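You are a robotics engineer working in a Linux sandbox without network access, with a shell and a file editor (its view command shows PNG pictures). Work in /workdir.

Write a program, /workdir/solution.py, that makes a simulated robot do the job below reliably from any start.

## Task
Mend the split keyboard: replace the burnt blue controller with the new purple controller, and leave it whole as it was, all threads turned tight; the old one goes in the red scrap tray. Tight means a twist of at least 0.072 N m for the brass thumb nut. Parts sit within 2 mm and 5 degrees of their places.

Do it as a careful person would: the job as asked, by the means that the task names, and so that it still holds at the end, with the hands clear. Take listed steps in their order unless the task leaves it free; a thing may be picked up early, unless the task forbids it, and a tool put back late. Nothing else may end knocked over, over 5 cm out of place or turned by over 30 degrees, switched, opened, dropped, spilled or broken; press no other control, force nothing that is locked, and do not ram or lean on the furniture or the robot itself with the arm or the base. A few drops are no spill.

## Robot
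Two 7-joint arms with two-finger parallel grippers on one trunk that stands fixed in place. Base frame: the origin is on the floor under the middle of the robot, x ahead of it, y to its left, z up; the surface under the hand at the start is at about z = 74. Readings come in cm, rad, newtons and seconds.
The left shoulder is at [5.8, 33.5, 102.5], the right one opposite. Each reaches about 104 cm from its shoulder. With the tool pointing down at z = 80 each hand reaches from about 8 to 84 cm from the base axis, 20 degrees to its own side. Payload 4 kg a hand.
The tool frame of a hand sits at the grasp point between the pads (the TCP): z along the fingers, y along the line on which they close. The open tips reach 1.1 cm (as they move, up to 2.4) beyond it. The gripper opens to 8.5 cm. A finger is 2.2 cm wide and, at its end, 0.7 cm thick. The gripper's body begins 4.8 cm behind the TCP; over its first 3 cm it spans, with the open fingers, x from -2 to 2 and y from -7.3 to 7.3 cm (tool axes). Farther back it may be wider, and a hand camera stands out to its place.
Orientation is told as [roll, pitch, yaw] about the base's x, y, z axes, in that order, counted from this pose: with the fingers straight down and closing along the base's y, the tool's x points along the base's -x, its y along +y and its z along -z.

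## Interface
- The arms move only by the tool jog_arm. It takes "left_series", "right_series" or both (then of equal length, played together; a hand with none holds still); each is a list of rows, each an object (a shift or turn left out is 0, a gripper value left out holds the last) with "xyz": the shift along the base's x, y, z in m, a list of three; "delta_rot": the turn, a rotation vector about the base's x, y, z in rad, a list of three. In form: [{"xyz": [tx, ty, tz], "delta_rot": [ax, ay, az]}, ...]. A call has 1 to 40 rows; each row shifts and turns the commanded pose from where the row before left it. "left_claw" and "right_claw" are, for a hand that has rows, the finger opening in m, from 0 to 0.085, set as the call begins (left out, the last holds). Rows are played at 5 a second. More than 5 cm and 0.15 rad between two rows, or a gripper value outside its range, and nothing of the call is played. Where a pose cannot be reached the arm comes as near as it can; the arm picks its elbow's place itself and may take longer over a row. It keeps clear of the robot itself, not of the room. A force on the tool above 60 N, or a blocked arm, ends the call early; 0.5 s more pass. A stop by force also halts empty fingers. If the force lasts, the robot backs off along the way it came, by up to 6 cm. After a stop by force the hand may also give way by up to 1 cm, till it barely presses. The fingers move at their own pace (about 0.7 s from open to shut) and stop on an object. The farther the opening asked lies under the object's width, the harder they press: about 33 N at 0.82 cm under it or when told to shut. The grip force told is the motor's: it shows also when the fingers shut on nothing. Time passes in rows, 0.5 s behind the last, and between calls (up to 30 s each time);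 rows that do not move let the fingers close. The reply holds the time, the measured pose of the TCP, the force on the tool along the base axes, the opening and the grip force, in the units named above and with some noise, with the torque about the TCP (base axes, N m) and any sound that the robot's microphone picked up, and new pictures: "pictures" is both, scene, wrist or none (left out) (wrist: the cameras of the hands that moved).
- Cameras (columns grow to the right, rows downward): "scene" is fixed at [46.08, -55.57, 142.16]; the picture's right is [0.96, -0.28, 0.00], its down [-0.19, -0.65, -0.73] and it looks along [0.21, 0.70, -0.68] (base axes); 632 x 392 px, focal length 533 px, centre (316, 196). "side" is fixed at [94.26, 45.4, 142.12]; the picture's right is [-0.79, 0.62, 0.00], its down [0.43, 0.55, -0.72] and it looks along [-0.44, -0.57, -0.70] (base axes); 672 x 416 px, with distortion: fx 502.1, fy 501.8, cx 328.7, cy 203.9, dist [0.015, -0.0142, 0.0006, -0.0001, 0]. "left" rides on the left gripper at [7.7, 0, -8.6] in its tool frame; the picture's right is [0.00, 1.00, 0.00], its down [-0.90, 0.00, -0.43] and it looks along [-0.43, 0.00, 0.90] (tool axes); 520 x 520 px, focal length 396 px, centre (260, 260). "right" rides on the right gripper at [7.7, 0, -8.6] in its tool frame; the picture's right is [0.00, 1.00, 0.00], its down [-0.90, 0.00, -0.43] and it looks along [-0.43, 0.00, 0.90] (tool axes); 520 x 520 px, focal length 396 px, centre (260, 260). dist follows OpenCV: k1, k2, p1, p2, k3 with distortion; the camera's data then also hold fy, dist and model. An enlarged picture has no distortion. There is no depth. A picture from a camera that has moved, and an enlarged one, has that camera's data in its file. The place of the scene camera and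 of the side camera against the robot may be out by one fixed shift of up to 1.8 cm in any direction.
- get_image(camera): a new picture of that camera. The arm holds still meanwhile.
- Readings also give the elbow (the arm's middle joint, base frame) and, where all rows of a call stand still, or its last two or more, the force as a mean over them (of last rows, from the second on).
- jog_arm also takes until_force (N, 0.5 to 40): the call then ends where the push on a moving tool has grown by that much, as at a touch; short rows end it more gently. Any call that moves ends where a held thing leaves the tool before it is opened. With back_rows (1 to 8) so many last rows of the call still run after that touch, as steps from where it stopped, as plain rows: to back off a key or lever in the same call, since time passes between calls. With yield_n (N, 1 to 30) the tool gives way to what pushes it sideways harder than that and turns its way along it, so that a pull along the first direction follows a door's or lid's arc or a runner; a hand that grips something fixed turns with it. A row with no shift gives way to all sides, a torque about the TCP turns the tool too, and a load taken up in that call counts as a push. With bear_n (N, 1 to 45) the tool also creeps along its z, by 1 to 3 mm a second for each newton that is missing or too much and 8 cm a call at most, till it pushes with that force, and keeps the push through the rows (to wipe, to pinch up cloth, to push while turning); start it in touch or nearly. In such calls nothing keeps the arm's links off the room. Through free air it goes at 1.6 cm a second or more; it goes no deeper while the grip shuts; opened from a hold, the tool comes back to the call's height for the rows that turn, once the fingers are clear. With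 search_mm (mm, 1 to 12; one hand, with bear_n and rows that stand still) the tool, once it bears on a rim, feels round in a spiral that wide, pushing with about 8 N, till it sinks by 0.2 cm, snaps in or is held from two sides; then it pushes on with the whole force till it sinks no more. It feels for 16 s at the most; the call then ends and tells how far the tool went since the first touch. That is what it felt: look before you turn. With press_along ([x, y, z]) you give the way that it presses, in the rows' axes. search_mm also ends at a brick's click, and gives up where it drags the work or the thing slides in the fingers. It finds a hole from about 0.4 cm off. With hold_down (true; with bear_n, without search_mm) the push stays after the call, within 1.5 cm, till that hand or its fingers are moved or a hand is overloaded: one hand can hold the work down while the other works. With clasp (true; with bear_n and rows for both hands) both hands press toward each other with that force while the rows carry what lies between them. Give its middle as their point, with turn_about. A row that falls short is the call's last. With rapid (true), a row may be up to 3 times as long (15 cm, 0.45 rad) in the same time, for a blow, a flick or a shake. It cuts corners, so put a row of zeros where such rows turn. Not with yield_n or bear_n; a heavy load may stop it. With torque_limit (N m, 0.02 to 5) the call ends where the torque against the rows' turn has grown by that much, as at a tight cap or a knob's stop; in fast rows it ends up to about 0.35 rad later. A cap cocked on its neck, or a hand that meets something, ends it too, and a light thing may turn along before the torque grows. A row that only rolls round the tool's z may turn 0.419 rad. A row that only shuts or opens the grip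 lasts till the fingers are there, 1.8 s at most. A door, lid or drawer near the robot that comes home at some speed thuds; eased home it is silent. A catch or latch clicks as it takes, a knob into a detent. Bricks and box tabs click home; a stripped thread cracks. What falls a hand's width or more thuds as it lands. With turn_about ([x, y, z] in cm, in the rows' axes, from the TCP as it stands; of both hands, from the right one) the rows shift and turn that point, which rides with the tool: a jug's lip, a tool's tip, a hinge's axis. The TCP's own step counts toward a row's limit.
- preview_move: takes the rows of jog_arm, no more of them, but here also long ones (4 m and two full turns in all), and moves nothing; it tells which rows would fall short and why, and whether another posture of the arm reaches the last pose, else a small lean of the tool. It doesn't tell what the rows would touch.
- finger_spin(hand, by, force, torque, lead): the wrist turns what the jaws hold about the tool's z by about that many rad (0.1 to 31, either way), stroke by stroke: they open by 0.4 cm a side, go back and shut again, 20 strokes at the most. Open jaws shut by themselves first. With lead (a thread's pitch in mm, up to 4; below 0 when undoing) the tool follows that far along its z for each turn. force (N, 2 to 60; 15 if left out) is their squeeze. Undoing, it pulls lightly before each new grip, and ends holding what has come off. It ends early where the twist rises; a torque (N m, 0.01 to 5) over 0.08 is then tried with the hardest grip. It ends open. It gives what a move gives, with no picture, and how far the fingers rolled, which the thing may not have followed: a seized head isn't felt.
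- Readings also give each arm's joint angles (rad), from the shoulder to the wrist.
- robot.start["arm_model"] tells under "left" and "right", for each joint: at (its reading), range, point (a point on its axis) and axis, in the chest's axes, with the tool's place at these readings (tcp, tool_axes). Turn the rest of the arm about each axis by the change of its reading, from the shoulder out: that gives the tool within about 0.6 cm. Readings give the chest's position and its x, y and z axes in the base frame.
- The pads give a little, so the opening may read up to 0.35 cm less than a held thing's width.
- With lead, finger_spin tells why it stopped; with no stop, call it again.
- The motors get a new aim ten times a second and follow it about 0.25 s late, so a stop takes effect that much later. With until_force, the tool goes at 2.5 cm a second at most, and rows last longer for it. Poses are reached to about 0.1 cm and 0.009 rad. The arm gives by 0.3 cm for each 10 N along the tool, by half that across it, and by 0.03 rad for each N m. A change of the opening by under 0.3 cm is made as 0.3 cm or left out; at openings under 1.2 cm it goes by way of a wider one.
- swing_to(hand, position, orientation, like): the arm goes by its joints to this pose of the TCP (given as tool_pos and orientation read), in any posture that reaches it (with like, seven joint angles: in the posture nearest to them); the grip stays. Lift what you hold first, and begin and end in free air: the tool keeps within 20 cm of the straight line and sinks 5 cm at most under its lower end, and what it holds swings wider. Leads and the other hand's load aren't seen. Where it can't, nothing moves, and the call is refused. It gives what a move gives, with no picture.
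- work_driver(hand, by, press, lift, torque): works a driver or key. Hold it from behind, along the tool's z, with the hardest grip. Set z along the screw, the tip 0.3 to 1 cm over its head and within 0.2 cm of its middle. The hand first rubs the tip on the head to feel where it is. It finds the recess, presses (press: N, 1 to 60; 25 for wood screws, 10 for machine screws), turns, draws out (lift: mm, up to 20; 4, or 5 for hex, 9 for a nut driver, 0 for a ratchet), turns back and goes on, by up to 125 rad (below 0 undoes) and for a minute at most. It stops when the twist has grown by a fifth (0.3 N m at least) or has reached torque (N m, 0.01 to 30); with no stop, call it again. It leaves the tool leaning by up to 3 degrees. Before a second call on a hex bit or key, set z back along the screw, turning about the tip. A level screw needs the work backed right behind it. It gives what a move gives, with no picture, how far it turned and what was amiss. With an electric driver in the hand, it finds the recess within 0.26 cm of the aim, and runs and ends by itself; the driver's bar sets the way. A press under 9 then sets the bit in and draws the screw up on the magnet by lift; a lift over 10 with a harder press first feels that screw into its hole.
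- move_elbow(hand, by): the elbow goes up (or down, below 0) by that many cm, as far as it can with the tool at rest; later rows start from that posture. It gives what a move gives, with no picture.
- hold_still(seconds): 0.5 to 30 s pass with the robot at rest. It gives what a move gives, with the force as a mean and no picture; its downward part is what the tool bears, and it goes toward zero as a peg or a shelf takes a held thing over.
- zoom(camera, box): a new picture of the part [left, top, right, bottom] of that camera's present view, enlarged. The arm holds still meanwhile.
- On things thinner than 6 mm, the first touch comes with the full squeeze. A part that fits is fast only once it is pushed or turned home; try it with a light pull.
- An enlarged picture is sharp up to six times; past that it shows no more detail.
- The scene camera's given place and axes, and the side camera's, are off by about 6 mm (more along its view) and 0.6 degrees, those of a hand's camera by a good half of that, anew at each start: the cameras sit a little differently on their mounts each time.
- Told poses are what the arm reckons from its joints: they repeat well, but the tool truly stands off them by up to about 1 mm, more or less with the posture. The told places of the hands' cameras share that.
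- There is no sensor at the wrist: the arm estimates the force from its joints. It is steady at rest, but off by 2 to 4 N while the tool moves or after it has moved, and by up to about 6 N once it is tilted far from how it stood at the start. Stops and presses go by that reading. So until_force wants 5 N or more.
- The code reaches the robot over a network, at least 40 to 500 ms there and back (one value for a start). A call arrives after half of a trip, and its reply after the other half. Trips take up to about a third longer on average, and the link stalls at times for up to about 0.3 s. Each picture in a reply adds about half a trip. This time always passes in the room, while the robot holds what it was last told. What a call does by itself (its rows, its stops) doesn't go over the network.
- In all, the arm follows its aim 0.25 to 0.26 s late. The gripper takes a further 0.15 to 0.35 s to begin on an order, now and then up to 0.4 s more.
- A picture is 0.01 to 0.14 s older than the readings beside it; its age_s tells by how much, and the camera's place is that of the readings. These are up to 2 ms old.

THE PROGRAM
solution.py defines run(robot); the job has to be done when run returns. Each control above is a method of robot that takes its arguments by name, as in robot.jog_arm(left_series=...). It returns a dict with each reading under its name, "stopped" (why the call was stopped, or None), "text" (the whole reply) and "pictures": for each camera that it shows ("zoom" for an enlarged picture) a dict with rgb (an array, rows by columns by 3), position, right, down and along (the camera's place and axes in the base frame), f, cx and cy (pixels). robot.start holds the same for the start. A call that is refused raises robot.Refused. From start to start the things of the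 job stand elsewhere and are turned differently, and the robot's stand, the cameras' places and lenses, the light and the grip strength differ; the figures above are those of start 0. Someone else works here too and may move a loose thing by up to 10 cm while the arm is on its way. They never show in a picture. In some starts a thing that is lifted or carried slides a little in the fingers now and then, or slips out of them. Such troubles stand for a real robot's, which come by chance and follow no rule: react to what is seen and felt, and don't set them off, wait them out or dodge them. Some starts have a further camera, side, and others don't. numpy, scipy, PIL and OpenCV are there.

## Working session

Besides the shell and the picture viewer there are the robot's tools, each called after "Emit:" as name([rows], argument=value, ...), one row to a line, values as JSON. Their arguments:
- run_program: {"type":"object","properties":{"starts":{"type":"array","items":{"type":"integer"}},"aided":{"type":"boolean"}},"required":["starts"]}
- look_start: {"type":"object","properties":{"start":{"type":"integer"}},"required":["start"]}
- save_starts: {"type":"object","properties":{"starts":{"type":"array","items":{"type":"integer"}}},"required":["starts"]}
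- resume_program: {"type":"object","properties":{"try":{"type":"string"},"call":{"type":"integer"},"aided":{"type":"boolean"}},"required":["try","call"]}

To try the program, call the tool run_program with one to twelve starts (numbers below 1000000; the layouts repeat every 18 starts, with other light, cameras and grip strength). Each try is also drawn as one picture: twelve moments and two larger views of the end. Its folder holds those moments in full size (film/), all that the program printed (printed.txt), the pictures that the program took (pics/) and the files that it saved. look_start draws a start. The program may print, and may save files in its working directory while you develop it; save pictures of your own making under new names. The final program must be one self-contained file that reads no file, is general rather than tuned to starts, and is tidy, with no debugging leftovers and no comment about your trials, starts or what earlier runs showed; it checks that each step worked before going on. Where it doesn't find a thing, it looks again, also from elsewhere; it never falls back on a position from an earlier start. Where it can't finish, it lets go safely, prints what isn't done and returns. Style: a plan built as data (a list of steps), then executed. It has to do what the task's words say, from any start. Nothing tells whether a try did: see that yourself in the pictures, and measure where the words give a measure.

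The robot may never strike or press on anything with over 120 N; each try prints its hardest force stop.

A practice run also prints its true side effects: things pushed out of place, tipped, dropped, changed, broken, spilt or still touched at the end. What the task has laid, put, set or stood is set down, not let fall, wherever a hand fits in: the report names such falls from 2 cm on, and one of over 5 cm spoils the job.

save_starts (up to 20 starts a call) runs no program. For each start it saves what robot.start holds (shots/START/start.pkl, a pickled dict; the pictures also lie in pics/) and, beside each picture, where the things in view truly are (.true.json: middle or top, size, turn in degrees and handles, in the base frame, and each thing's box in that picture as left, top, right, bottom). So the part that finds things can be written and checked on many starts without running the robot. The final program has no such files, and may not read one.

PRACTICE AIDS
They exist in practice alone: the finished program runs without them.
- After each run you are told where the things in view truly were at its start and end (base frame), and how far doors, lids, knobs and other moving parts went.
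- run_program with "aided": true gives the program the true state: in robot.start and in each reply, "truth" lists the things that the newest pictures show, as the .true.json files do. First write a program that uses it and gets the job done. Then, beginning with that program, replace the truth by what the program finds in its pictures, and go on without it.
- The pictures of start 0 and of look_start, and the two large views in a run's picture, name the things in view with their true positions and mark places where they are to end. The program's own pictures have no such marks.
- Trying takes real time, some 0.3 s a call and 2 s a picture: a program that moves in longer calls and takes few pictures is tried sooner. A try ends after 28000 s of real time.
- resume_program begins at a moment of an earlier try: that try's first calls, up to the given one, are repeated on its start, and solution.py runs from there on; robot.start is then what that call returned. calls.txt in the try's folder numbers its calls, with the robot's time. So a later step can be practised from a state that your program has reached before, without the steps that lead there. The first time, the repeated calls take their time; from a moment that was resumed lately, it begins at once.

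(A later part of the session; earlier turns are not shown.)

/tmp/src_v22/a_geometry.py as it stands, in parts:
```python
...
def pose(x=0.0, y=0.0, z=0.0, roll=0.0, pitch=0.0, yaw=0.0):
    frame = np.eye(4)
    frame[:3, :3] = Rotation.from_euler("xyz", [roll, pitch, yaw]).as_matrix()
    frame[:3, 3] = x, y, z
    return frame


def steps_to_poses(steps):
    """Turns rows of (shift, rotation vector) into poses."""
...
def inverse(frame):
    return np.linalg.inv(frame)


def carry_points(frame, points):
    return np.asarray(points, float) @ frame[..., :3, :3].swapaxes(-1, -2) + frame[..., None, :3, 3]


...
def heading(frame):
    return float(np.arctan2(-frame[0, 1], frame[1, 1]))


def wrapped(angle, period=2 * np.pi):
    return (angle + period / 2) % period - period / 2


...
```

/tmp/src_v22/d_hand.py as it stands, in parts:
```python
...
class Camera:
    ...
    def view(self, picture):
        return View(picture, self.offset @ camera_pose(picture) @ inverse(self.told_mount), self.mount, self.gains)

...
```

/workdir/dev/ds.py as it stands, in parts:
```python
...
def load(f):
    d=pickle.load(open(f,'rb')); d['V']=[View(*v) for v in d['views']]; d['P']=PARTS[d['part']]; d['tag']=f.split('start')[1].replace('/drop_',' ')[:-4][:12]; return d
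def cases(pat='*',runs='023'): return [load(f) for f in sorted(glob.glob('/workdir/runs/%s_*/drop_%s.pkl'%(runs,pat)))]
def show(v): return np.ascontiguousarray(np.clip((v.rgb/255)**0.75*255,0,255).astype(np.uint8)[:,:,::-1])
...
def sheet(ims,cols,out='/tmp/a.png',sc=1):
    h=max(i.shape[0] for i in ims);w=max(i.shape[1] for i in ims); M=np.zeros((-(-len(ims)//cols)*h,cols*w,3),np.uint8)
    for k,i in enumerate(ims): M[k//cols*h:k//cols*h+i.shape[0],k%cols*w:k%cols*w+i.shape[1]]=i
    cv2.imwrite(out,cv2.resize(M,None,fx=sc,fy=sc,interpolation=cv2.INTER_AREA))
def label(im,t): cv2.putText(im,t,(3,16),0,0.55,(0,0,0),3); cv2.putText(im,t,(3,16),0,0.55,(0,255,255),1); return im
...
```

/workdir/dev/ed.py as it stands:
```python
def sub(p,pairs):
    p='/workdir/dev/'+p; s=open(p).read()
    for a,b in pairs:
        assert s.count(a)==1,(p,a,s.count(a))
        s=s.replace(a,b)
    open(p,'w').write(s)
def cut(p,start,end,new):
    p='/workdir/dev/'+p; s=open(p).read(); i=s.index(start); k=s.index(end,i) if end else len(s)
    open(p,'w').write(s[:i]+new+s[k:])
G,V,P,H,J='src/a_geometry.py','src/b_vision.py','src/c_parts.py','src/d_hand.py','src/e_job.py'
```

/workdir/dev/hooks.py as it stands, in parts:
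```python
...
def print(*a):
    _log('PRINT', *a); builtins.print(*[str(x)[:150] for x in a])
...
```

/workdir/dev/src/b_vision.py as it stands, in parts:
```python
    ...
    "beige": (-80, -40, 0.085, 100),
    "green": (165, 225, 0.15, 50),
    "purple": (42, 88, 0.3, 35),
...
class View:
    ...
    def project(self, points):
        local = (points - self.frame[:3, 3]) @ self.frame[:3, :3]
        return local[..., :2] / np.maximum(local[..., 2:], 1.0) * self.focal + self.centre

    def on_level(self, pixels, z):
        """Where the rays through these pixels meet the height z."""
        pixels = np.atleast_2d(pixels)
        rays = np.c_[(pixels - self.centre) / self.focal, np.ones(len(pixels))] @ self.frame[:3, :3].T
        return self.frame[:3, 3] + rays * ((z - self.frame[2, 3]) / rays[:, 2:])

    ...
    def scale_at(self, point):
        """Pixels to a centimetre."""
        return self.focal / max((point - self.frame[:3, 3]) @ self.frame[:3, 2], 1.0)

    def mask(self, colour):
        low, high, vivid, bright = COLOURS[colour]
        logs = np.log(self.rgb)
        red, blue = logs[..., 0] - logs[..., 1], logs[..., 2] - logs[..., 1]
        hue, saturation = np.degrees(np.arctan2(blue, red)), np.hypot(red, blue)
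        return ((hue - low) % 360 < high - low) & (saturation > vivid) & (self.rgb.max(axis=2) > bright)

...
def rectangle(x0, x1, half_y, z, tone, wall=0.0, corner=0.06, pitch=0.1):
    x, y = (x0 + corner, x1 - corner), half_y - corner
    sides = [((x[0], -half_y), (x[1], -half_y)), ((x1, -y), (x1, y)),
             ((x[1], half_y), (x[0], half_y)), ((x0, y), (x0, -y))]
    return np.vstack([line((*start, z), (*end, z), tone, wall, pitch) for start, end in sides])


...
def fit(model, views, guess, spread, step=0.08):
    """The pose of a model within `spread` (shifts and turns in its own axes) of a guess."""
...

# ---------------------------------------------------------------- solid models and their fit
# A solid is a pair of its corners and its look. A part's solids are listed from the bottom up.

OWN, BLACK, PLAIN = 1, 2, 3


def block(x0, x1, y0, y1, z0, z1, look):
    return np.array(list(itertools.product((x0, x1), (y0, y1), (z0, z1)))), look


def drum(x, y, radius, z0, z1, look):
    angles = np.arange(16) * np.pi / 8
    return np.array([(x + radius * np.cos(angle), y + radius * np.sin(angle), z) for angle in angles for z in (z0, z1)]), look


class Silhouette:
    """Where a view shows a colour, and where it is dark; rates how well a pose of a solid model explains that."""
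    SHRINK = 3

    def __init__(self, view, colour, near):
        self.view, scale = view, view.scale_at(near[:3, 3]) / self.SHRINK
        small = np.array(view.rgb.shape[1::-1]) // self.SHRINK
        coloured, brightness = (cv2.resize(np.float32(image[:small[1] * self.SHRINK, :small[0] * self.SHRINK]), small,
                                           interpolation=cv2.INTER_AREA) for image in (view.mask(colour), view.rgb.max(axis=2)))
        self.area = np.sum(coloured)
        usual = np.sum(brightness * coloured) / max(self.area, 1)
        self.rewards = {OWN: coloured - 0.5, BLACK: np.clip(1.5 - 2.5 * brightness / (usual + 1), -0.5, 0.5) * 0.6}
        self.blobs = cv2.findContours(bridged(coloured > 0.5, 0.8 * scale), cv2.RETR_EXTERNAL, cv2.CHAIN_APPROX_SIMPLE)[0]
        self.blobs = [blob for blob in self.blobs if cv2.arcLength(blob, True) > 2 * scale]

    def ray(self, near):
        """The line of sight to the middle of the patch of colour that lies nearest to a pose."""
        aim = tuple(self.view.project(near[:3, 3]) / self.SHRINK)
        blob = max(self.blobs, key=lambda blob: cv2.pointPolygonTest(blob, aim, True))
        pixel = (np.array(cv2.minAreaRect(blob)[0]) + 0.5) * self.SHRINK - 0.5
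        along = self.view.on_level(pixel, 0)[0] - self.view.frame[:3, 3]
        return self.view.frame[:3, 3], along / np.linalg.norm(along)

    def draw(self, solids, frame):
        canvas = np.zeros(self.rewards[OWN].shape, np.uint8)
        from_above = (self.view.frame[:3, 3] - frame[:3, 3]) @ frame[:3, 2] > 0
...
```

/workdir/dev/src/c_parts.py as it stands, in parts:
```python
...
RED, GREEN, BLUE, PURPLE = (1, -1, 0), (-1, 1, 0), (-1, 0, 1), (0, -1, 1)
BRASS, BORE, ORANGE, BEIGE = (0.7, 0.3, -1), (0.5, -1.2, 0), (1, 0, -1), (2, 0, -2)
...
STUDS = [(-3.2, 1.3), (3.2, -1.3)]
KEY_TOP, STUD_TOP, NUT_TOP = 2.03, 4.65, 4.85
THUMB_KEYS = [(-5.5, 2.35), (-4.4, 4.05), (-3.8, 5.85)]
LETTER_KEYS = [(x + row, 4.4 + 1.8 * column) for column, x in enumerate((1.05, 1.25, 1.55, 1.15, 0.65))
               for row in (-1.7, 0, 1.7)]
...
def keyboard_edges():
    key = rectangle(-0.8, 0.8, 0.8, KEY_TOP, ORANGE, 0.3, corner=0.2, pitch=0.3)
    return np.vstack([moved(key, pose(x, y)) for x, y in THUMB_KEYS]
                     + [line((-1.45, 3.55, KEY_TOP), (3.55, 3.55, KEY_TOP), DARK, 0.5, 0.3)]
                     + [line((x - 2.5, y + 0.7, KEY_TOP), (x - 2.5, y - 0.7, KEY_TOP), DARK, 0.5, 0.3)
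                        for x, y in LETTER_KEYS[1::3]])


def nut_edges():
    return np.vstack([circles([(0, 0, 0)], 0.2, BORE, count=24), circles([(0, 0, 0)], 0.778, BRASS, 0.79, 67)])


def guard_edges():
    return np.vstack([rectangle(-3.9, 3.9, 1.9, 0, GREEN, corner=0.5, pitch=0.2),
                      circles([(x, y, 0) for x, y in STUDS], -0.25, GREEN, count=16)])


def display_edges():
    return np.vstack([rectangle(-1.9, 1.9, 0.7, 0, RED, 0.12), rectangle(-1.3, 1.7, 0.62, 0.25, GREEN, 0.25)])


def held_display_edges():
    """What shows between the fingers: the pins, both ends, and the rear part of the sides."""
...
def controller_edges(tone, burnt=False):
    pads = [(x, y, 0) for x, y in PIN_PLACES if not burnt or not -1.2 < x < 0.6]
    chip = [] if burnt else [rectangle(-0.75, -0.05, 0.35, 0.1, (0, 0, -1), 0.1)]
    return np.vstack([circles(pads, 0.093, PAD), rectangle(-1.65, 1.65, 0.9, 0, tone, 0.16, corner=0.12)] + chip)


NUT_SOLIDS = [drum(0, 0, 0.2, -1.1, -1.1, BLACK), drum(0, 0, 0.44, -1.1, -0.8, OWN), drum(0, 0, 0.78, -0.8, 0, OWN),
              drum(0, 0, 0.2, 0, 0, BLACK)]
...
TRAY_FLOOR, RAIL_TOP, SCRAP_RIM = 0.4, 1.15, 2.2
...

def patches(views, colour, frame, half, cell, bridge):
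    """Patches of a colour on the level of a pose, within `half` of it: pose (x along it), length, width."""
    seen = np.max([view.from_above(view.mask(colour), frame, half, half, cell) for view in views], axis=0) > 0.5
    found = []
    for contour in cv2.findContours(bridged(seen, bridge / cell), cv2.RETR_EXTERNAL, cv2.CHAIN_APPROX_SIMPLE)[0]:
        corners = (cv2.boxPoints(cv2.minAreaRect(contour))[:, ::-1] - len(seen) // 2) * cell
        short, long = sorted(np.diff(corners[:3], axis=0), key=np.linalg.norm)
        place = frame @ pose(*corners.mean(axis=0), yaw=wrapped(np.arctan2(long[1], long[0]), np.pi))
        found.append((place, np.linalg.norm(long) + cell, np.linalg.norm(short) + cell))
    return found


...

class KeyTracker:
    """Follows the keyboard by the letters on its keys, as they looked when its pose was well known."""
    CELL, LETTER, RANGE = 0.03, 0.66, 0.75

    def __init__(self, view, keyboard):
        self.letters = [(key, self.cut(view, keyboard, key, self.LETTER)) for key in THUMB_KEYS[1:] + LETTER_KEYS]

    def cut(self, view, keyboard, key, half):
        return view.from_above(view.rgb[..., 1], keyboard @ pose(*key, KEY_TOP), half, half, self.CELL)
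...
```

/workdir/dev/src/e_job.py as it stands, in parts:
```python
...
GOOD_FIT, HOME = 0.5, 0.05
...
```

```bash
cd /workdir && cp -r dev/src /tmp/src_v24 && mv dev/src/e_job.py dev/src/f_job.py && sed -i "s#'src/e_job.py'#'src/f_job.py'#; s#^G,V,P,H,J=#R='src/e_grasp.py'\nG,V,P,H,J=#" dev/ed.py && cat > /tmp/e.py <<'E'
exec(open('/workdir/dev/ed.py').read())
sub(G,[('''def wrapped(''','''def upright(frame):
    return pose(*frame[:3, 3], yaw=heading(frame))


def tilt(frame):
    return float(np.arccos(np.clip(frame[2, 2], -1, 1)))


def wrapped(''')])
sub(V,[('"green": (165, 225, 0.15, 50)','"green": (165, 252, 0.17, 50)')])
cut(V,'# ---------------------------------------------------------------- solid models',None,'''# ---------------------------------------------------------------- solid models and their fit
# A solid is a pair: points that span it, and its look. A part's solids are listed from the bottom up.

OWN_COLOUR, BLACK, HOLE, PLAIN = 1, 2, 3, 4


def block(x0, x1, y0, y1, z0, z1, look=PLAIN, pitch=0.5):
    axes = [np.linspace(low, high, int(np.ceil((high - low) / pitch)) + 1)
            for low, high in ((x0, x1), (y0, y1), (z0, z1))]
    return np.stack(np.meshgrid(*axes), axis=-1).reshape(-1, 3), look


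def drum(x, y, radius, z0, z1, look=PLAIN):
    angles = np.arange(16) * np.pi / 8
    return np.array([(x + radius * np.cos(a), y + radius * np.sin(a), z) for a in angles for z in (z0, z1)]), look


def points_of(solids):
    return np.vstack([points for points, _ in solids])


def bridged(mask, reach):
    size = 2 * int(reach / 2) + 1
    disc = cv2.getStructuringElement(cv2.MORPH_ELLIPSE, (size, size))
    return cv2.morphologyEx(np.uint8(mask), cv2.MORPH_CLOSE, disc)


class Silhouette:
    """The patch of a colour that a view shows nearest to a place; rates poses of a solid model against it."""
    SHRINK = 3

    def __init__(self, view, colour, place):
        self.view, scale = view, view.scale_at(place[:3, 3])
        coloured, brightness = bridged(view.mask(colour), 0.22 * scale), view.rgb.max(axis=2)
        outlines = cv2.findContours(bridged(coloured, 0.8 * scale), cv2.RETR_EXTERNAL, cv2.CHAIN_APPROX_SIMPLE)[0]
        aim = tuple(view.project(place[:3, 3]))
        self.outline = max((found for found in outlines if cv2.arcLength(found, True) > 2.5 * scale), default=None,
                           key=lambda found: cv2.pointPolygonTest(found, aim, True))
        if self.outline is not None:
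            patch = coloured * cv2.drawContours(np.zeros_like(coloured), [self.outline], 0, 1, cv2.FILLED)
            dark = np.clip(2.0 - 3.0 * brightness / np.median(brightness[patch > 0]), 0, 1)
            self.patch = self.shrunk(patch)
            self.rewards = {OWN_COLOUR: self.shrunk(coloured - 0.45), BLACK: self.shrunk(0.6 * dark - 0.25),
                            HOLE: self.shrunk(3 * np.maximum(dark, 1 - coloured) - 0.5)}

    def shrunk(self, image):
        return cv2.resize(np.float32(image), None, fx=1 / self.SHRINK, fy=1 / self.SHRINK, interpolation=cv2.INTER_AREA)

    def line_of_sight(self):
        along = self.view.on_level(cv2.minAreaRect(self.outline)[0], 0)[0] - self.view.frame[:3, 3]
        return self.view.frame[:3, 3], along / np.linalg.norm(along)

    def draw(self, solids, frame):
        canvas = np.zeros(self.patch.shape, np.uint8)
        from_above = (self.view.frame[:3, 3] - frame[:3, 3]) @ frame[:3, 2] > 0
        for points, look in solids if from_above else solids[::-1]:
            pixels = (self.view.project(carry_points(frame, points)) + 0.5) / self.SHRINK - 0.5
            cv2.fillConvexPoly(canvas, cv2.convexHull(np.int32(pixels * 16)), look, shift=4)
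        return canvas

    def score(self, solids, frame):
        canvas = self.draw(solids, frame)
        return sum(np.sum(reward[canvas == look]) for look, reward in self.rewards.items())

    def agreement(self, solids, frame):
        """The less of two shares: of the model's colour that lies in the patch, and of the patch that it covers."""
        canvas = self.draw(solids, frame)
        own = canvas == OWN_COLOUR
        return min(np.sum(self.patch[own]) / (np.sum(own) + 1), np.sum(self.patch[canvas > 0]) / np.sum(self.patch))


def meeting_point(lines):
    across = [np.eye(3) - np.outer(along, along) for _, along in lines]
    return np.linalg.solve(sum(across), sum(side @ origin for side, (origin, _) in zip(across, lines)))


def climb(score, frame, levers, steps):
    """Shifts and turns a pose, by each step (cm) in turn, for as long as its score rises."""
    best = score(frame)
    for step in steps:
        moves = steps_to_poses(np.vstack([np.eye(6), -np.eye(6)]) * step / np.r_[1, 1, 1, levers])
        for _ in range(6):
            before = best
            for move in moves:
                rating = score(frame @ move)
                if rating > best:
                    best, frame = rating, frame @ move
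            if best == before:
                break
    return best, frame


def fit_solids(solids, middle, size, silhouettes, place):
    """The pose, any way up, of a solid model whose middle lies near a place."""
    to_origin, levers = inverse(middle), np.array([size[1], size[0], size[0]]) / 2

    def score(frame):
        return sum(silhouette.score(solids, frame @ to_origin) for silhouette in silhouettes)

    def best_of(guesses, steps):
        return max((climb(score, guess, levers, steps) for guess in guesses), key=lambda result: result[0])[1]

    guesses = [max((place @ pose(0, 0, 0, roll, pitch, yaw) for yaw in np.arange(24) * np.pi / 12), key=score)
               for pitch in (0, -0.6, 0.6, -1.3, 1.3) for roll in np.radians([0, 180, 90, 270, 45, 135, 225, 315])]
    best = best_of(guesses[:4] + sorted(guesses[4:], key=score)[-5:], (0.3, 0.15, 0.08))
    for steps in ((0.15, 0.08), (0.08, 0.04, 0.02)):
        best = best_of([best, best @ pose(roll=np.pi), best @ pose(pitch=np.pi), best @ pose(yaw=np.pi)], steps)
    return best @ to_origin


''')
cut(P,'NUT_SOLIDS = ','def patches(','''def nut_solids():
    return [drum(0, 0, 0.2, -1.1, -1.1, HOLE), drum(0, 0, 0.44, -1.1, -0.8, OWN_COLOUR),
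            drum(0, 0, 0.78, -0.8, 0, OWN_COLOUR), drum(0, 0, 0.2, 0, 0, HOLE)]


def guard_solids():
    below, above = ([drum(x, y, 0.2, z, z, HOLE) for x, y in STUDS] for z in (-0.3, 0))
    return below + [block(-3.9, 3.9, -1.9, 1.9, -0.3, 0, OWN_COLOUR)] + above


def display_solids():
    return [block(-1.66, -1.6, -0.42, 0.42, -0.79, -0.37), block(-0.25, 0.45, -0.35, 0.35, -0.79, -0.12, BLACK),
            block(-1.76, -1.5, -0.5, 0.5, -0.37, -0.12, BLACK), block(-1.9, 1.9, -0.7, 0.7, -0.12, 0, OWN_COLOUR),
            block(-1.3, 1.7, -0.62, 0.62, 0, 0.25, BLACK)]


def controller_solids(burnt=False):
    pins = [block(-1.43, 1.43, y - 0.03, y + 0.03, -0.81, -0.41) for y in (-0.762, 0.762)]
    strips = [block(-1.52, 1.52, y - 0.125, y + 0.125, -0.41, -0.16, BLACK) for y in (-0.762, 0.762)]
    mark = drum(-0.3, 0, 0.88, 0, 0) if burnt else block(-0.75, -0.05, -0.35, 0.35, 0, 0.1, BLACK)
    return pins + strips + [block(-1.65, 1.65, -0.9, 0.9, -0.16, 0, OWN_COLOUR), mark,
                            block(0.98, 1.72, -0.45, 0.45, 0, 0.32)]


def keyboard_solids():
    case = [block(-6.8, 4.4, -2.4, 7.8, 0, 1.2), block(-4.0, 4.4, 7.8, 12.8, 0, 1.2)]
    sockets = [block(-0.72, 2.32, y - 0.13, y + 0.13, 0, 1.71) for y in (-0.762, 0.762)]
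    keys = [block(x - 0.85, x + 0.85, y - 0.9, y + 0.9, 0, KEY_TOP + 0.15) for x, y in THUMB_KEYS + LETTER_KEYS]
    studs = [drum(x, y, 0.35, 0, STUD_TOP) for x, y in STUDS]
    return case + sockets + keys + studs + [block(-1.7, -1.15, -0.6, 0.6, 0, 2.68)]


def tray_solids(x, y, rim):
    walls = [(-x, 0.6 - x, -y, y), (x - 0.6, x, -y, y), (-x, x, -y, 0.6 - y), (-x, x, y - 0.6, y)]
    return [block(-x, x, -y, y, 0, TRAY_FLOOR)] + [block(*wall, 0, rim) for wall in walls]


@dataclass(frozen=True, eq=False)
class Fixture:
    """A big thing on the table, and the patch of colour that gives it away."""
    name: str
    edges: np.ndarray
    solids: list
    colour: str
    patch: np.ndarray       # the patch's pose in the thing's axes, x along its length
    patch_size: tuple


@dataclass(frozen=True, eq=False)
class Part:
    name: str
    colour: str
    edges: np.ndarray
    held_edges: np.ndarray
    solids: list
    size: tuple             # length, width and thickness of the body that the fingers take
    symmetry: int           # how many turns about z leave it as it was
    grip_at: tuple          # x of the fingers' middle, depth of the fingertips under the origin
    seat: np.ndarray        # its place in the keyboard's axes
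    spot: np.ndarray        # where it waits, in the spares tray's axes

    @property
    def width(self):
        return self.size[1]

    @property
    def round(self):
        return self.symmetry > 2

    @property
    def middle(self):
        return pose(z=-self.size[2] / 2)


KEYBOARD = Fixture("keyboard", keyboard_edges(), keyboard_solids(), "orange", pose(-4.62, 4.1, KEY_TOP, yaw=1.12),
                   (5.9, 2.4))
SPARES = Fixture("spares tray", rectangle(-8.5, 8.5, 10.5, 1.2, BEIGE, 1.2, corner=1.2, pitch=0.4),
                 tray_solids(8.5, 10.5, 1.2) + [block(x, x + 0.6, -9.0, -3.1, 0, 1.15) for x in (0.3, 4.8)],
                 "beige", pose(z=0.8, yaw=np.pi / 2), (21.0, 17.0))
SCRAP = Fixture("scrap tray", rectangle(-4.5, 4.5, 5.5, 2.2, RED, 2.2, corner=1.2, pitch=0.3),
                tray_solids(4.5, 5.5, 2.2), "red", pose(z=1.5, yaw=np.pi / 2), (11.4, 9.6))

NEAR_NUT, FAR_NUT = (
    Part(name, "brass", nut_edges(), nut_edges(), nut_solids(), (1.56, 1.56, 0.8), 24, (0, 0.95),
         pose(*stud, NUT_TOP), pose(4.0, y, 1.5))
    for name, stud, y in zip(("near thumb nut", "far thumb nut"), STUDS, (6.0, 1.0)))
GUARD = Part("guard", "green", guard_edges(), guard_edges(), guard_solids(), (7.8, 3.8, 0.3), 2, (0, 0.65),
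             pose(z=3.75), pose(2.85, -6.05, 1.45))
DISPLAY = Part("display", "red", display_edges(), held_display_edges(), display_solids(), (3.8, 1.4, 0.12), 1,
               (-0.85, 0.52), pose(0.2, 0, 3.05), pose(-3.6, -1.0, 1.2))
OLD_CONTROLLER, NEW_CONTROLLER = (
    Part(name, colour, controller_edges(tone, burnt), controller_edges(tone, burnt), controller_solids(burnt),
         (3.3, 1.8, 0.16), 1, (0, 0.45), pose(0.8, 0, 2.12), pose(-3.5, y, 1.2))
    for name, colour, tone, burnt, y in (("burnt controller", "blue", BLUE, True, -6.5),
                                         ("new controller", "purple", PURPLE, False, 6.0)))


''')
sub(P,[('KEY_TOP, STUD_TOP, NUT_TOP = 2.03, 4.65, 4.85','TRAY_FLOOR, KEY_TOP, STUD_TOP, NUT_TOP = 0.4, 2.03, 4.65, 4.85\nGOOD_FIT = 0.5'),
('class KeyTracker:','''def find_pose(part, silhouettes, place):
    """A loose part's pose, or None: roughly by its solids, then finely by its edges if its top is up."""
    frame = fit_solids(part.solids, part.middle, part.size, silhouettes, place)
    agreement = np.median([silhouette.agreement(part.solids, frame) for silhouette in silhouettes])
    if tilt(frame) < 0.7:
        views, free = [silhouette.view for silhouette in silhouettes], (0.2, 0.2, 0.3, 0.1, 0.1, 0.1 * (not part.round))
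        guesses = [fit(part.edges, views, guess @ pose(yaw=turn), np.multiply(free, (1.5, 1, 0.4, 0, 0, 0.6)))[0]
                   for guess in (frame, upright(frame)) for turn in ((0, np.pi) if part.symmetry == 1 else (0,))]
        fine, share = max((refine(part.edges, views, guess, guess, free) for guess in guesses), key=lambda r: r[1])
        if share > GOOD_FIT:
            return upright(fine) if tilt(fine) < 0.1 else fine
    return frame if agreement > 0.55 else None


class KeyTracker:''')])
E
python /tmp/e.py && cat > dev/t1.py <<'E'
exec(open('/workdir/dev/ds.py').read())
from multiprocessing import Pool
pat=sys.argv[1] if len(sys.argv)>1 else '*'; runs=sys.argv[2] if len(sys.argv)>2 else '023'
files=sorted(glob.glob('/workdir/runs/%s_*/drop_%s.pkl'%(runs,pat)),key=lambda f:(f.split('drop_')[1].replace('near','far')[:5],f))
_refine=refine; LAST={}
def refine(*a):
    r=_refine(*a); LAST['share']=max(LAST.get('share',0),r[1]); return r
def one(f):
    d=load(f); t=d['truth']; P=d['P']; near=d.get('place',pose(*t['centre'])); t0=time.time(); LAST.clear()
    S=[s for s in (Silhouette(v,P.colour,near) for v in d['V'][-3:]) if s.outline is not None]
    if len(S)<2: return d['tag']+' noblob',None,True
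    place=pose(*meeting_point([s.line_of_sight() for s in S]))
    F=find_pose(P,S,place); none=F is None
    if none: F=fit_solids(P.solids,P.middle,P.size,S,place)
    zc={'b':-0.55,'g':-0.15,'r':-0.27,'p':-0.245}['p' if P.colour=='blue' else P.colour[0]]
    c=(F@pose(z=zc))[:3,3]-t['centre']; tl=np.degrees(tilt(F)); yaw=np.degrees(heading(F))-90
    dy=0 if P.round else np.degrees(wrapped(np.radians(yaw-t['yaw']),np.pi if P is GUARD or tl>120 else 2*np.pi))
    bad=none or np.linalg.norm(c)>0.3 or abs(tl-t['tilt'])>12 or (abs(dy)>10 and not 60<tl<120)
    txt='%s d %s tilt %d/%d dyaw %d agree %s edge %.2f %.1fs %s'%(d['tag'].ljust(12),c,tl,t['tilt'],dy,np.array([s.agreement(P.solids,F) for s in S]),LAST.get('share',0),time.time()-t0,'NONE' if none else 'BAD' if bad else '')
    ims=[]
    for s in S:
        im=show(s.view); cv=cv2.resize(s.draw(P.solids,F),None,fx=3,fy=3,interpolation=cv2.INTER_NEAREST)
        for k,col in ((1,(0,255,0)),(2,(0,0,255)),(3,(255,0,255))): cv2.drawContours(im,cv2.findContours(np.uint8(cv==k),cv2.RETR_LIST,cv2.CHAIN_APPROX_SIMPLE)[0],-1,col,1)
        cv2.drawContours(im,cv2.findContours(np.uint8(s.view.mask(P.colour)),cv2.RETR_LIST,cv2.CHAIN_APPROX_SIMPLE)[0],-1,(255,255,0),1)
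        ims.append(im[60:460,60:460])
    return txt,label(np.hstack(ims),txt[:60]),bad
with Pool(2) as p: R=p.map(one,files)
for r in R:
    if r[2] or os.environ.get('ALL'): print(r[0])
print(len(R),'cases',sum(r[2] for r in R),'bad')
B=[r[1] for r in R if r[2] and r[1] is not None]; k=int(os.environ.get("K",0))
if B: sheet(B[k:k+10],2,sc=0.65)
E
sed -i "s/d\['tag'\]=.*; return d/d['tag']=f.split('start')[1].replace('\/drop_',' ')[:-4]; d['tag']=d['tag'][:9]+d['tag'][-3:]; return d/" dev/ds.py; time ALL=1 python dev/t1.py
```

```text
18 burnt_ler d [-0.03  0.01  0.04] tilt 0/0 dyaw 0 agree [0.69 0.7  0.76] edge 0.83 2.9s 
19 burnt_ler d [0.03 0.01 0.01] tilt 0/0 dyaw 0 agree [0.64 0.6  0.45] edge 0.71 3.5s 
20 burnt_ler d [0.11 0.06 0.07] tilt 169/173 dyaw 2 agree [0.9  0.97 0.98] edge 0.00 2.5s 
21 burnt_ler d [-0.05 -0.13 -0.05] tilt 0/0 dyaw 0 agree [0.65 0.66 0.67] edge 0.94 3.6s 
23 burnt_ler d [-0.14  0.05 -0.15] tilt 81/81 dyaw -2 agree [0.62 0.73 0.76] edge 0.00 2.1s 
24 burnt_ler d [-0.01 -0.    0.23] tilt 176/173 dyaw -1 agree [0.94 0.88 0.97] edge 0.00 2.2s 
25 burnt_ler d [-0.14  0.05  0.17] tilt 0/0 dyaw 0 agree [0.72 0.71 0.76] edge 0.78 3.7s 
26 burnt_ler d [-0.03 -0.03 -0.01] tilt 0/0 dyaw 0 agree [0.67 0.66 0.65] edge 0.79 2.8s 
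28 burnt_ler d [-0.03 -0.05 -0.07] tilt 152/149 dyaw -2 agree [0.97 0.97 0.97] edge 0.00 2.7s 
29 burnt_ler d [0.03 0.05 0.05] tilt 0/0 dyaw 0 agree [0.73 0.77 0.79] edge 0.78 2.7s 
30 burnt_ler d [ 0.09  0.05 -0.01] tilt 176/171 dyaw 1 agree [0.93 0.96 0.97] edge 0.00 1.7s 
31 burnt_ler d [-0.   -0.   -0.04] tilt 0/0 dyaw 0 agree [0.72 0.75 0.76] edge 0.84 3.3s 
18 displalay d [-0.   -0.01  0.14] tilt 176/180 dyaw 0 agree [0.94 0.92 0.93] edge 0.00 1.9s 
19 displalay d [-0.08 -0.01  0.15] tilt 24/19 dyaw 3 agree [0.82 0.64 0.93] edge 0.45 3.1s 
20 displalay d [ 0.06 -0.01 -0.01] tilt 174/179 dyaw 0 agree [0.91 0.93 0.95] edge 0.00 1.5s 
21 displalay d [-0.14 -0.08 -0.05] tilt 0/0 dyaw 0 agree [0.78 0.88 0.8 ] edge 0.58 2.5s 
23 displalay d [-0.09  0.09 -0.03] tilt 14/15 dyaw 0 agree [0.89 0.75 0.8 ] edge 0.69 2.8s 
24 displalay d [ 0.04 -0.01 -0.02] tilt 6/5 dyaw 0 agree [0.82 0.86 0.87] edge 0.58 3.6s 
25 displalay d [-0.13 -0.    0.07] tilt 0/0 dyaw 0 agree [0.83 0.82 0.89] edge 0.65 2.2s 
26 displalay d [ 0.08 -0.19 -0.27] tilt 98/108 dyaw 39 agree [0.75 0.58 0.79] edge 0.00 1.3s BAD
28 displalay d [-0.01 -0.06  0.07] tilt 177/180 dyaw 0 agree [0.9  0.9  0.91] edge 0.00 1.3s 
29 displalay d [0.04 0.03 0.05] tilt 177/180 dyaw 0 agree [0.9  0.92 0.93] edge 0.00 1.4s 
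30 displalay d [ 0.05 -0.03  0.1 ] tilt 12/11 dyaw 0 agree [0.87 0.73 0.84] edge 0.72 2.3s 
31 displalay d [-0.05  0.05  0.13] tilt 0/0 dyaw 0 agree [0.76 0.78 0.8 ] edge 0.70 3.6s 
18 far_thnut d [-0.08  0.02  0.04] tilt 94/90 dyaw 0 agree [0.96 0.97 0.94] edge 0.00 1.7s 
18 near_tnut d [0.02 0.03 0.11] tilt 0/0 dyaw 0 agree [0.97 0.98 0.97] edge 0.89 1.8s 
19 far_thnut d [0.   0.01 0.01] tilt 0/0 dyaw 0 agree [0.96 0.97 0.97] edge 0.80 2.3s 
19 near_tnut d [-0.1  -0.35  0.37] tilt 102/0 dyaw 0 agree [0.85 0.34 0.69] edge 0.00 1.8s BAD
20 far_thnut d [-0.    0.06  0.02] tilt 93/90 dyaw 0 agree [0.93 0.97 0.97] edge 0.00 1.6s 
20 near_tnut d [0.01 0.04 0.07] tilt 90/90 dyaw 0 agree [0.97 0.96 0.96] edge 0.00 1.3s 
21 far_thnut d [-0.14 -0.03  0.01] tilt 178/180 dyaw 0 agree [0.89 0.98 0.93] edge 0.00 1.1s 
23 far_thnut d [-0.05  0.1   0.05] tilt 0/0 dyaw 0 agree [0.99 0.98 0.97] edge 0.83 1.6s 
23 near_tnut d [-0.08  0.1   0.07] tilt 0/0 dyaw 0 agree [0.99 0.98 0.98] edge 0.93 1.5s 
24 far_thnut d [0.07 0.02 0.06] tilt 0/0 dyaw 0 agree [0.99 0.98 0.97] edge 0.72 1.3s 
24 near_tnut d [ 0.03 -0.02 -0.1 ] tilt 92/90 dyaw 0 agree [0.94 0.94 0.94] edge 0.00 1.2s 
25 far_thnut d [-0.08  0.04  0.08] tilt 0/0 dyaw 0 agree [0.95 0.97 0.97] edge 0.69 2.0s 
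25 near_tnut d [-0.07 -0.    0.12] tilt 180/180 dyaw 0 agree [0.97 0.96 0.86] edge 0.00 2.7s 
26 far_thnut d [-0.03  0.    0.09] tilt 0/0 dyaw 0 agree [0.9  0.97 0.97] edge 0.87 3.4s 
26 near_tnut d [-0.02  0.01  0.08] tilt 0/0 dyaw 0 agree [0.89 0.97 0.98] edge 0.87 2.7s 
28 far_thnut d [-0.04  0.03  0.08] tilt 0/0 dyaw 0 agree [0.95 0.97 0.97] edge 0.77 1.3s 
28 near_tnut d [-0.04 -0.01  0.06] tilt 0/0 dyaw 0 agree [0.98 0.98 0.99] edge 0.82 1.4s 
29 far_thnut d [0.01 0.05 0.05] tilt 0/0 dyaw 0 agree [0.97 0.98 0.98] edge 0.75 1.4s 
29 near_tnut d [0.   0.06 0.06] tilt 180/180 dyaw 0 agree [0.98 0.97 0.97] edge 0.00 1.1s 
30 far_thnut d [0.05 0.03 0.11] tilt 0/0 dyaw 0 agree [0.98 0.98 0.98] edge 0.81 1.4s 
31 far_thnut d [-0.03  0.06 -0.  ] tilt 0/0 dyaw 0 agree [0.97 0.97 0.98] edge 0.79 1.3s 
31 near_tnut d [-0.01  0.01 -0.05] tilt 89/90 dyaw 0 agree [0.93 0.98 0.97] edge 0.00 1.8s 
18 guardard  d [ 0.06  0.03 -0.21] tilt 12/18 dyaw 0 agree [0.95 0.93 0.91] edge 0.82 3.4s 
19 guardard  d [0.01 0.02 0.06] tilt 0/0 dyaw 0 agree [0.94 0.94 0.95] edge 0.90 3.5s 
20 guardard  d [0.01 0.03 0.06] tilt 14/14 dyaw 0 agree [0.94 0.94 0.94] edge 0.97 2.9s 
21 guardard  d [-0.08 -0.09 -0.03] tilt 0/0 dyaw 0 agree [0.83 0.83 0.82] edge 0.89 2.9s 
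23 guardard  d [-0.03  0.09 -0.17] tilt 159/161 dyaw 0 agree [0.98 0.97 0.98] edge 0.00 1.9s 
24 guardard  d [ 0.03 -0.09  0.07] tilt 0/0 dyaw 0 agree [0.94 0.95 0.95] edge 0.90 2.1s 
25 guardard  d [-0.09  0.05  0.04] tilt 0/0 dyaw 0 agree [0.94 0.95 0.95] edge 0.88 2.2s 
26 guardard  d [-0.02 -0.1   0.  ] tilt 0/0 dyaw 0 agree [0.94 0.96 0.96] edge 0.90 2.3s 
28 guardard  d [-0.03  0.01  0.01] tilt 19/19 dyaw 0 agree [0.95 0.96 0.96] edge 0.88 2.2s 
29 guardard  d [ 0.01 -0.02 -0.1 ] tilt 12/16 dyaw 0 agree [0.93 0.96 0.93] edge 0.79 2.0s 
30 guardard  d [ 0.05 -0.08 -0.15] tilt 25/30 dyaw -1 agree [0.91 0.93 0.92] edge 0.76 2.2s 
31 guardard  d [-0.05 -0.01  0.03] tilt 0/0 dyaw 0 agree [0.94 0.95 0.96] edge 0.90 2.6s 
19 new_coler d [ 0.03  0.06 -0.03] tilt 0/0 dyaw 0 agree [0.94 0.94 0.96] edge 0.82 2.9s 
20 new_coler d [0.   0.09 0.09] tilt 43/45 dyaw -1 agree [0.93 0.96 0.94] edge 0.00 1.6s 
25 new_coler d [-0.05  0.07  0.09] tilt 176/173 dyaw 0 agree [0.96 0.94 0.97] edge 0.00 1.6s 
26 new_coler d [-0.12 -0.02  0.05] tilt 0/0 dyaw 0 agree [0.95 0.95 0.97] edge 0.90 2.4s 
28 new_coler d [-0.01  0.09 -0.07] tilt 89/87 dyaw 90 agree [0.93 0.79 0.91] edge 0.00 2.0s 
29 new_coler d [ 0.05 -0.   -0.02] tilt 85/87 dyaw -12 agree [0.7  0.88 0.92] edge 0.00 2.1s 
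30 new_coler d [0.01 0.02 0.03] tilt 29/30 dyaw 0 agree [0.96 0.94 0.96] edge 0.94 4.4s 
65 cases 2 bad
real	1m20.480s
user	2m30.865s
sys	0m1.986s
```

```bash
cd /workdir && ls -la dev dev/src && wc -l dev/src/*.py && cat dev/src/a_geometry.py
```

```text
dev:
total 76
drwxr-xr-x 4 agent agent 4096 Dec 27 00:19 .
drwxr-xr-x 7 agent agent 4096 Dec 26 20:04 ..
-rw-r--r-- 1 agent agent 3580 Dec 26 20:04 base.py
-rwxr-xr-x 1 agent agent  267 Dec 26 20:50 build.sh
-rw-r--r-- 1 agent agent  176 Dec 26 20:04 cal0.npy
-rw-r--r-- 1 agent agent 2664 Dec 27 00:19 ds.py
-rw-r--r-- 1 agent agent  455 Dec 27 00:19 ed.py
-rw-r--r-- 1 agent agent  839 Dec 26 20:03 geo.py
-rw-r--r-- 1 agent agent 5541 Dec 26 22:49 hooks.py
-rw-r--r-- 1 agent agent 1782 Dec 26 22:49 mkresume.py
-rw-r--r-- 1 agent agent  707 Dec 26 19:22 mont.py
drwxr-xr-x 2 agent agent 4096 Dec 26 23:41 old
-rw-r--r-- 1 agent agent 2300 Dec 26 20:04 ringcal.py
drwxr-xr-x 2 agent agent 4096 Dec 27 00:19 src
-rwxr-xr-x 1 agent agent  867 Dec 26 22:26 sum.sh
-rw-r--r-- 1 agent agent 2259 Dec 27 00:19 t1.py
-rw-r--r-- 1 agent agent 3010 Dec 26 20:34 vt.py
-rw-r--r-- 1 agent agent 2138 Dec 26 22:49 x_drop.py

dev/src:
total 76
drwxr-xr-x 2 agent agent  4096 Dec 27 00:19 .
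drwxr-xr-x 4 agent agent  4096 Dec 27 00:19 ..
-rw-r--r-- 1 agent agent  1922 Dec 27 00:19 a_geometry.py
-rw-r--r-- 1 agent agent 14143 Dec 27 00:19 b_vision.py
-rw-r--r-- 1 agent agent 11931 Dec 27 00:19 c_parts.py
-rw-r--r-- 1 agent agent  9350 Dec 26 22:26 d_hand.py
-rw-r--r-- 1 agent agent 23515 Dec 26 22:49 f_job.py
   73 dev/src/a_geometry.py
  281 dev/src/b_vision.py
  231 dev/src/c_parts.py
  194 dev/src/d_hand.py
  497 dev/src/f_job.py
 1276 total
import itertools
from dataclasses import dataclass

import cv2
import numpy as np
from scipy.optimize import least_squares
from scipy.spatial.transform import Rotation

# ---------------------------------------------------------------- poses (4 x 4, cm and rad)


def pose(x=0.0, y=0.0, z=0.0, roll=0.0, pitch=0.0, yaw=0.0):
    frame = np.eye(4)
    frame[:3, :3] = Rotation.from_euler("xyz", [roll, pitch, yaw]).as_matrix()
    frame[:3, 3] = x, y, z
    return frame


def steps_to_poses(steps):
    """Turns rows of (shift, rotation vector) into poses."""
    steps = np.array(steps, float)
    frames = np.tile(np.eye(4), steps.shape[:-1] + (1, 1))
    frames[..., :3, :3] = Rotation.from_rotvec(steps[..., 3:]).as_matrix()
    frames[..., :3, 3] = steps[..., :3]
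    return frames


def step_between(start, end):
    """The (shift, rotation vector) that leads from one pose to another, in the first one's axes."""
    change = inverse(start) @ end
    return np.r_[change[:3, 3], Rotation.from_matrix(change[:3, :3]).as_rotvec()]


def mean_pose(frames):
    return frames[0] @ steps_to_poses(np.mean([step_between(frames[0], frame) for frame in frames], axis=0))


def inverse(frame):
    return np.linalg.inv(frame)


def carry_points(frame, points):
    return np.asarray(points, float) @ frame[..., :3, :3].swapaxes(-1, -2) + frame[..., None, :3, 3]


def shifted(frame, x=0.0, y=0.0, z=0.0):
    return pose(x, y, z) @ frame


def at_height(frame, z):
    return shifted(frame, z=z - frame[2, 3])


def heading(frame):
    return float(np.arctan2(-frame[0, 1], frame[1, 1]))


def upright(frame):
    return pose(*frame[:3, 3], yaw=heading(frame))


def tilt(frame):
    return float(np.arccos(np.clip(frame[2, 2], -1, 1)))


def wrapped(angle, period=2 * np.pi):
    return (angle + period / 2) % period - period / 2


def apart(first, second):
    return float(np.linalg.norm(first[:2, 3] - second[:2, 3]))
```

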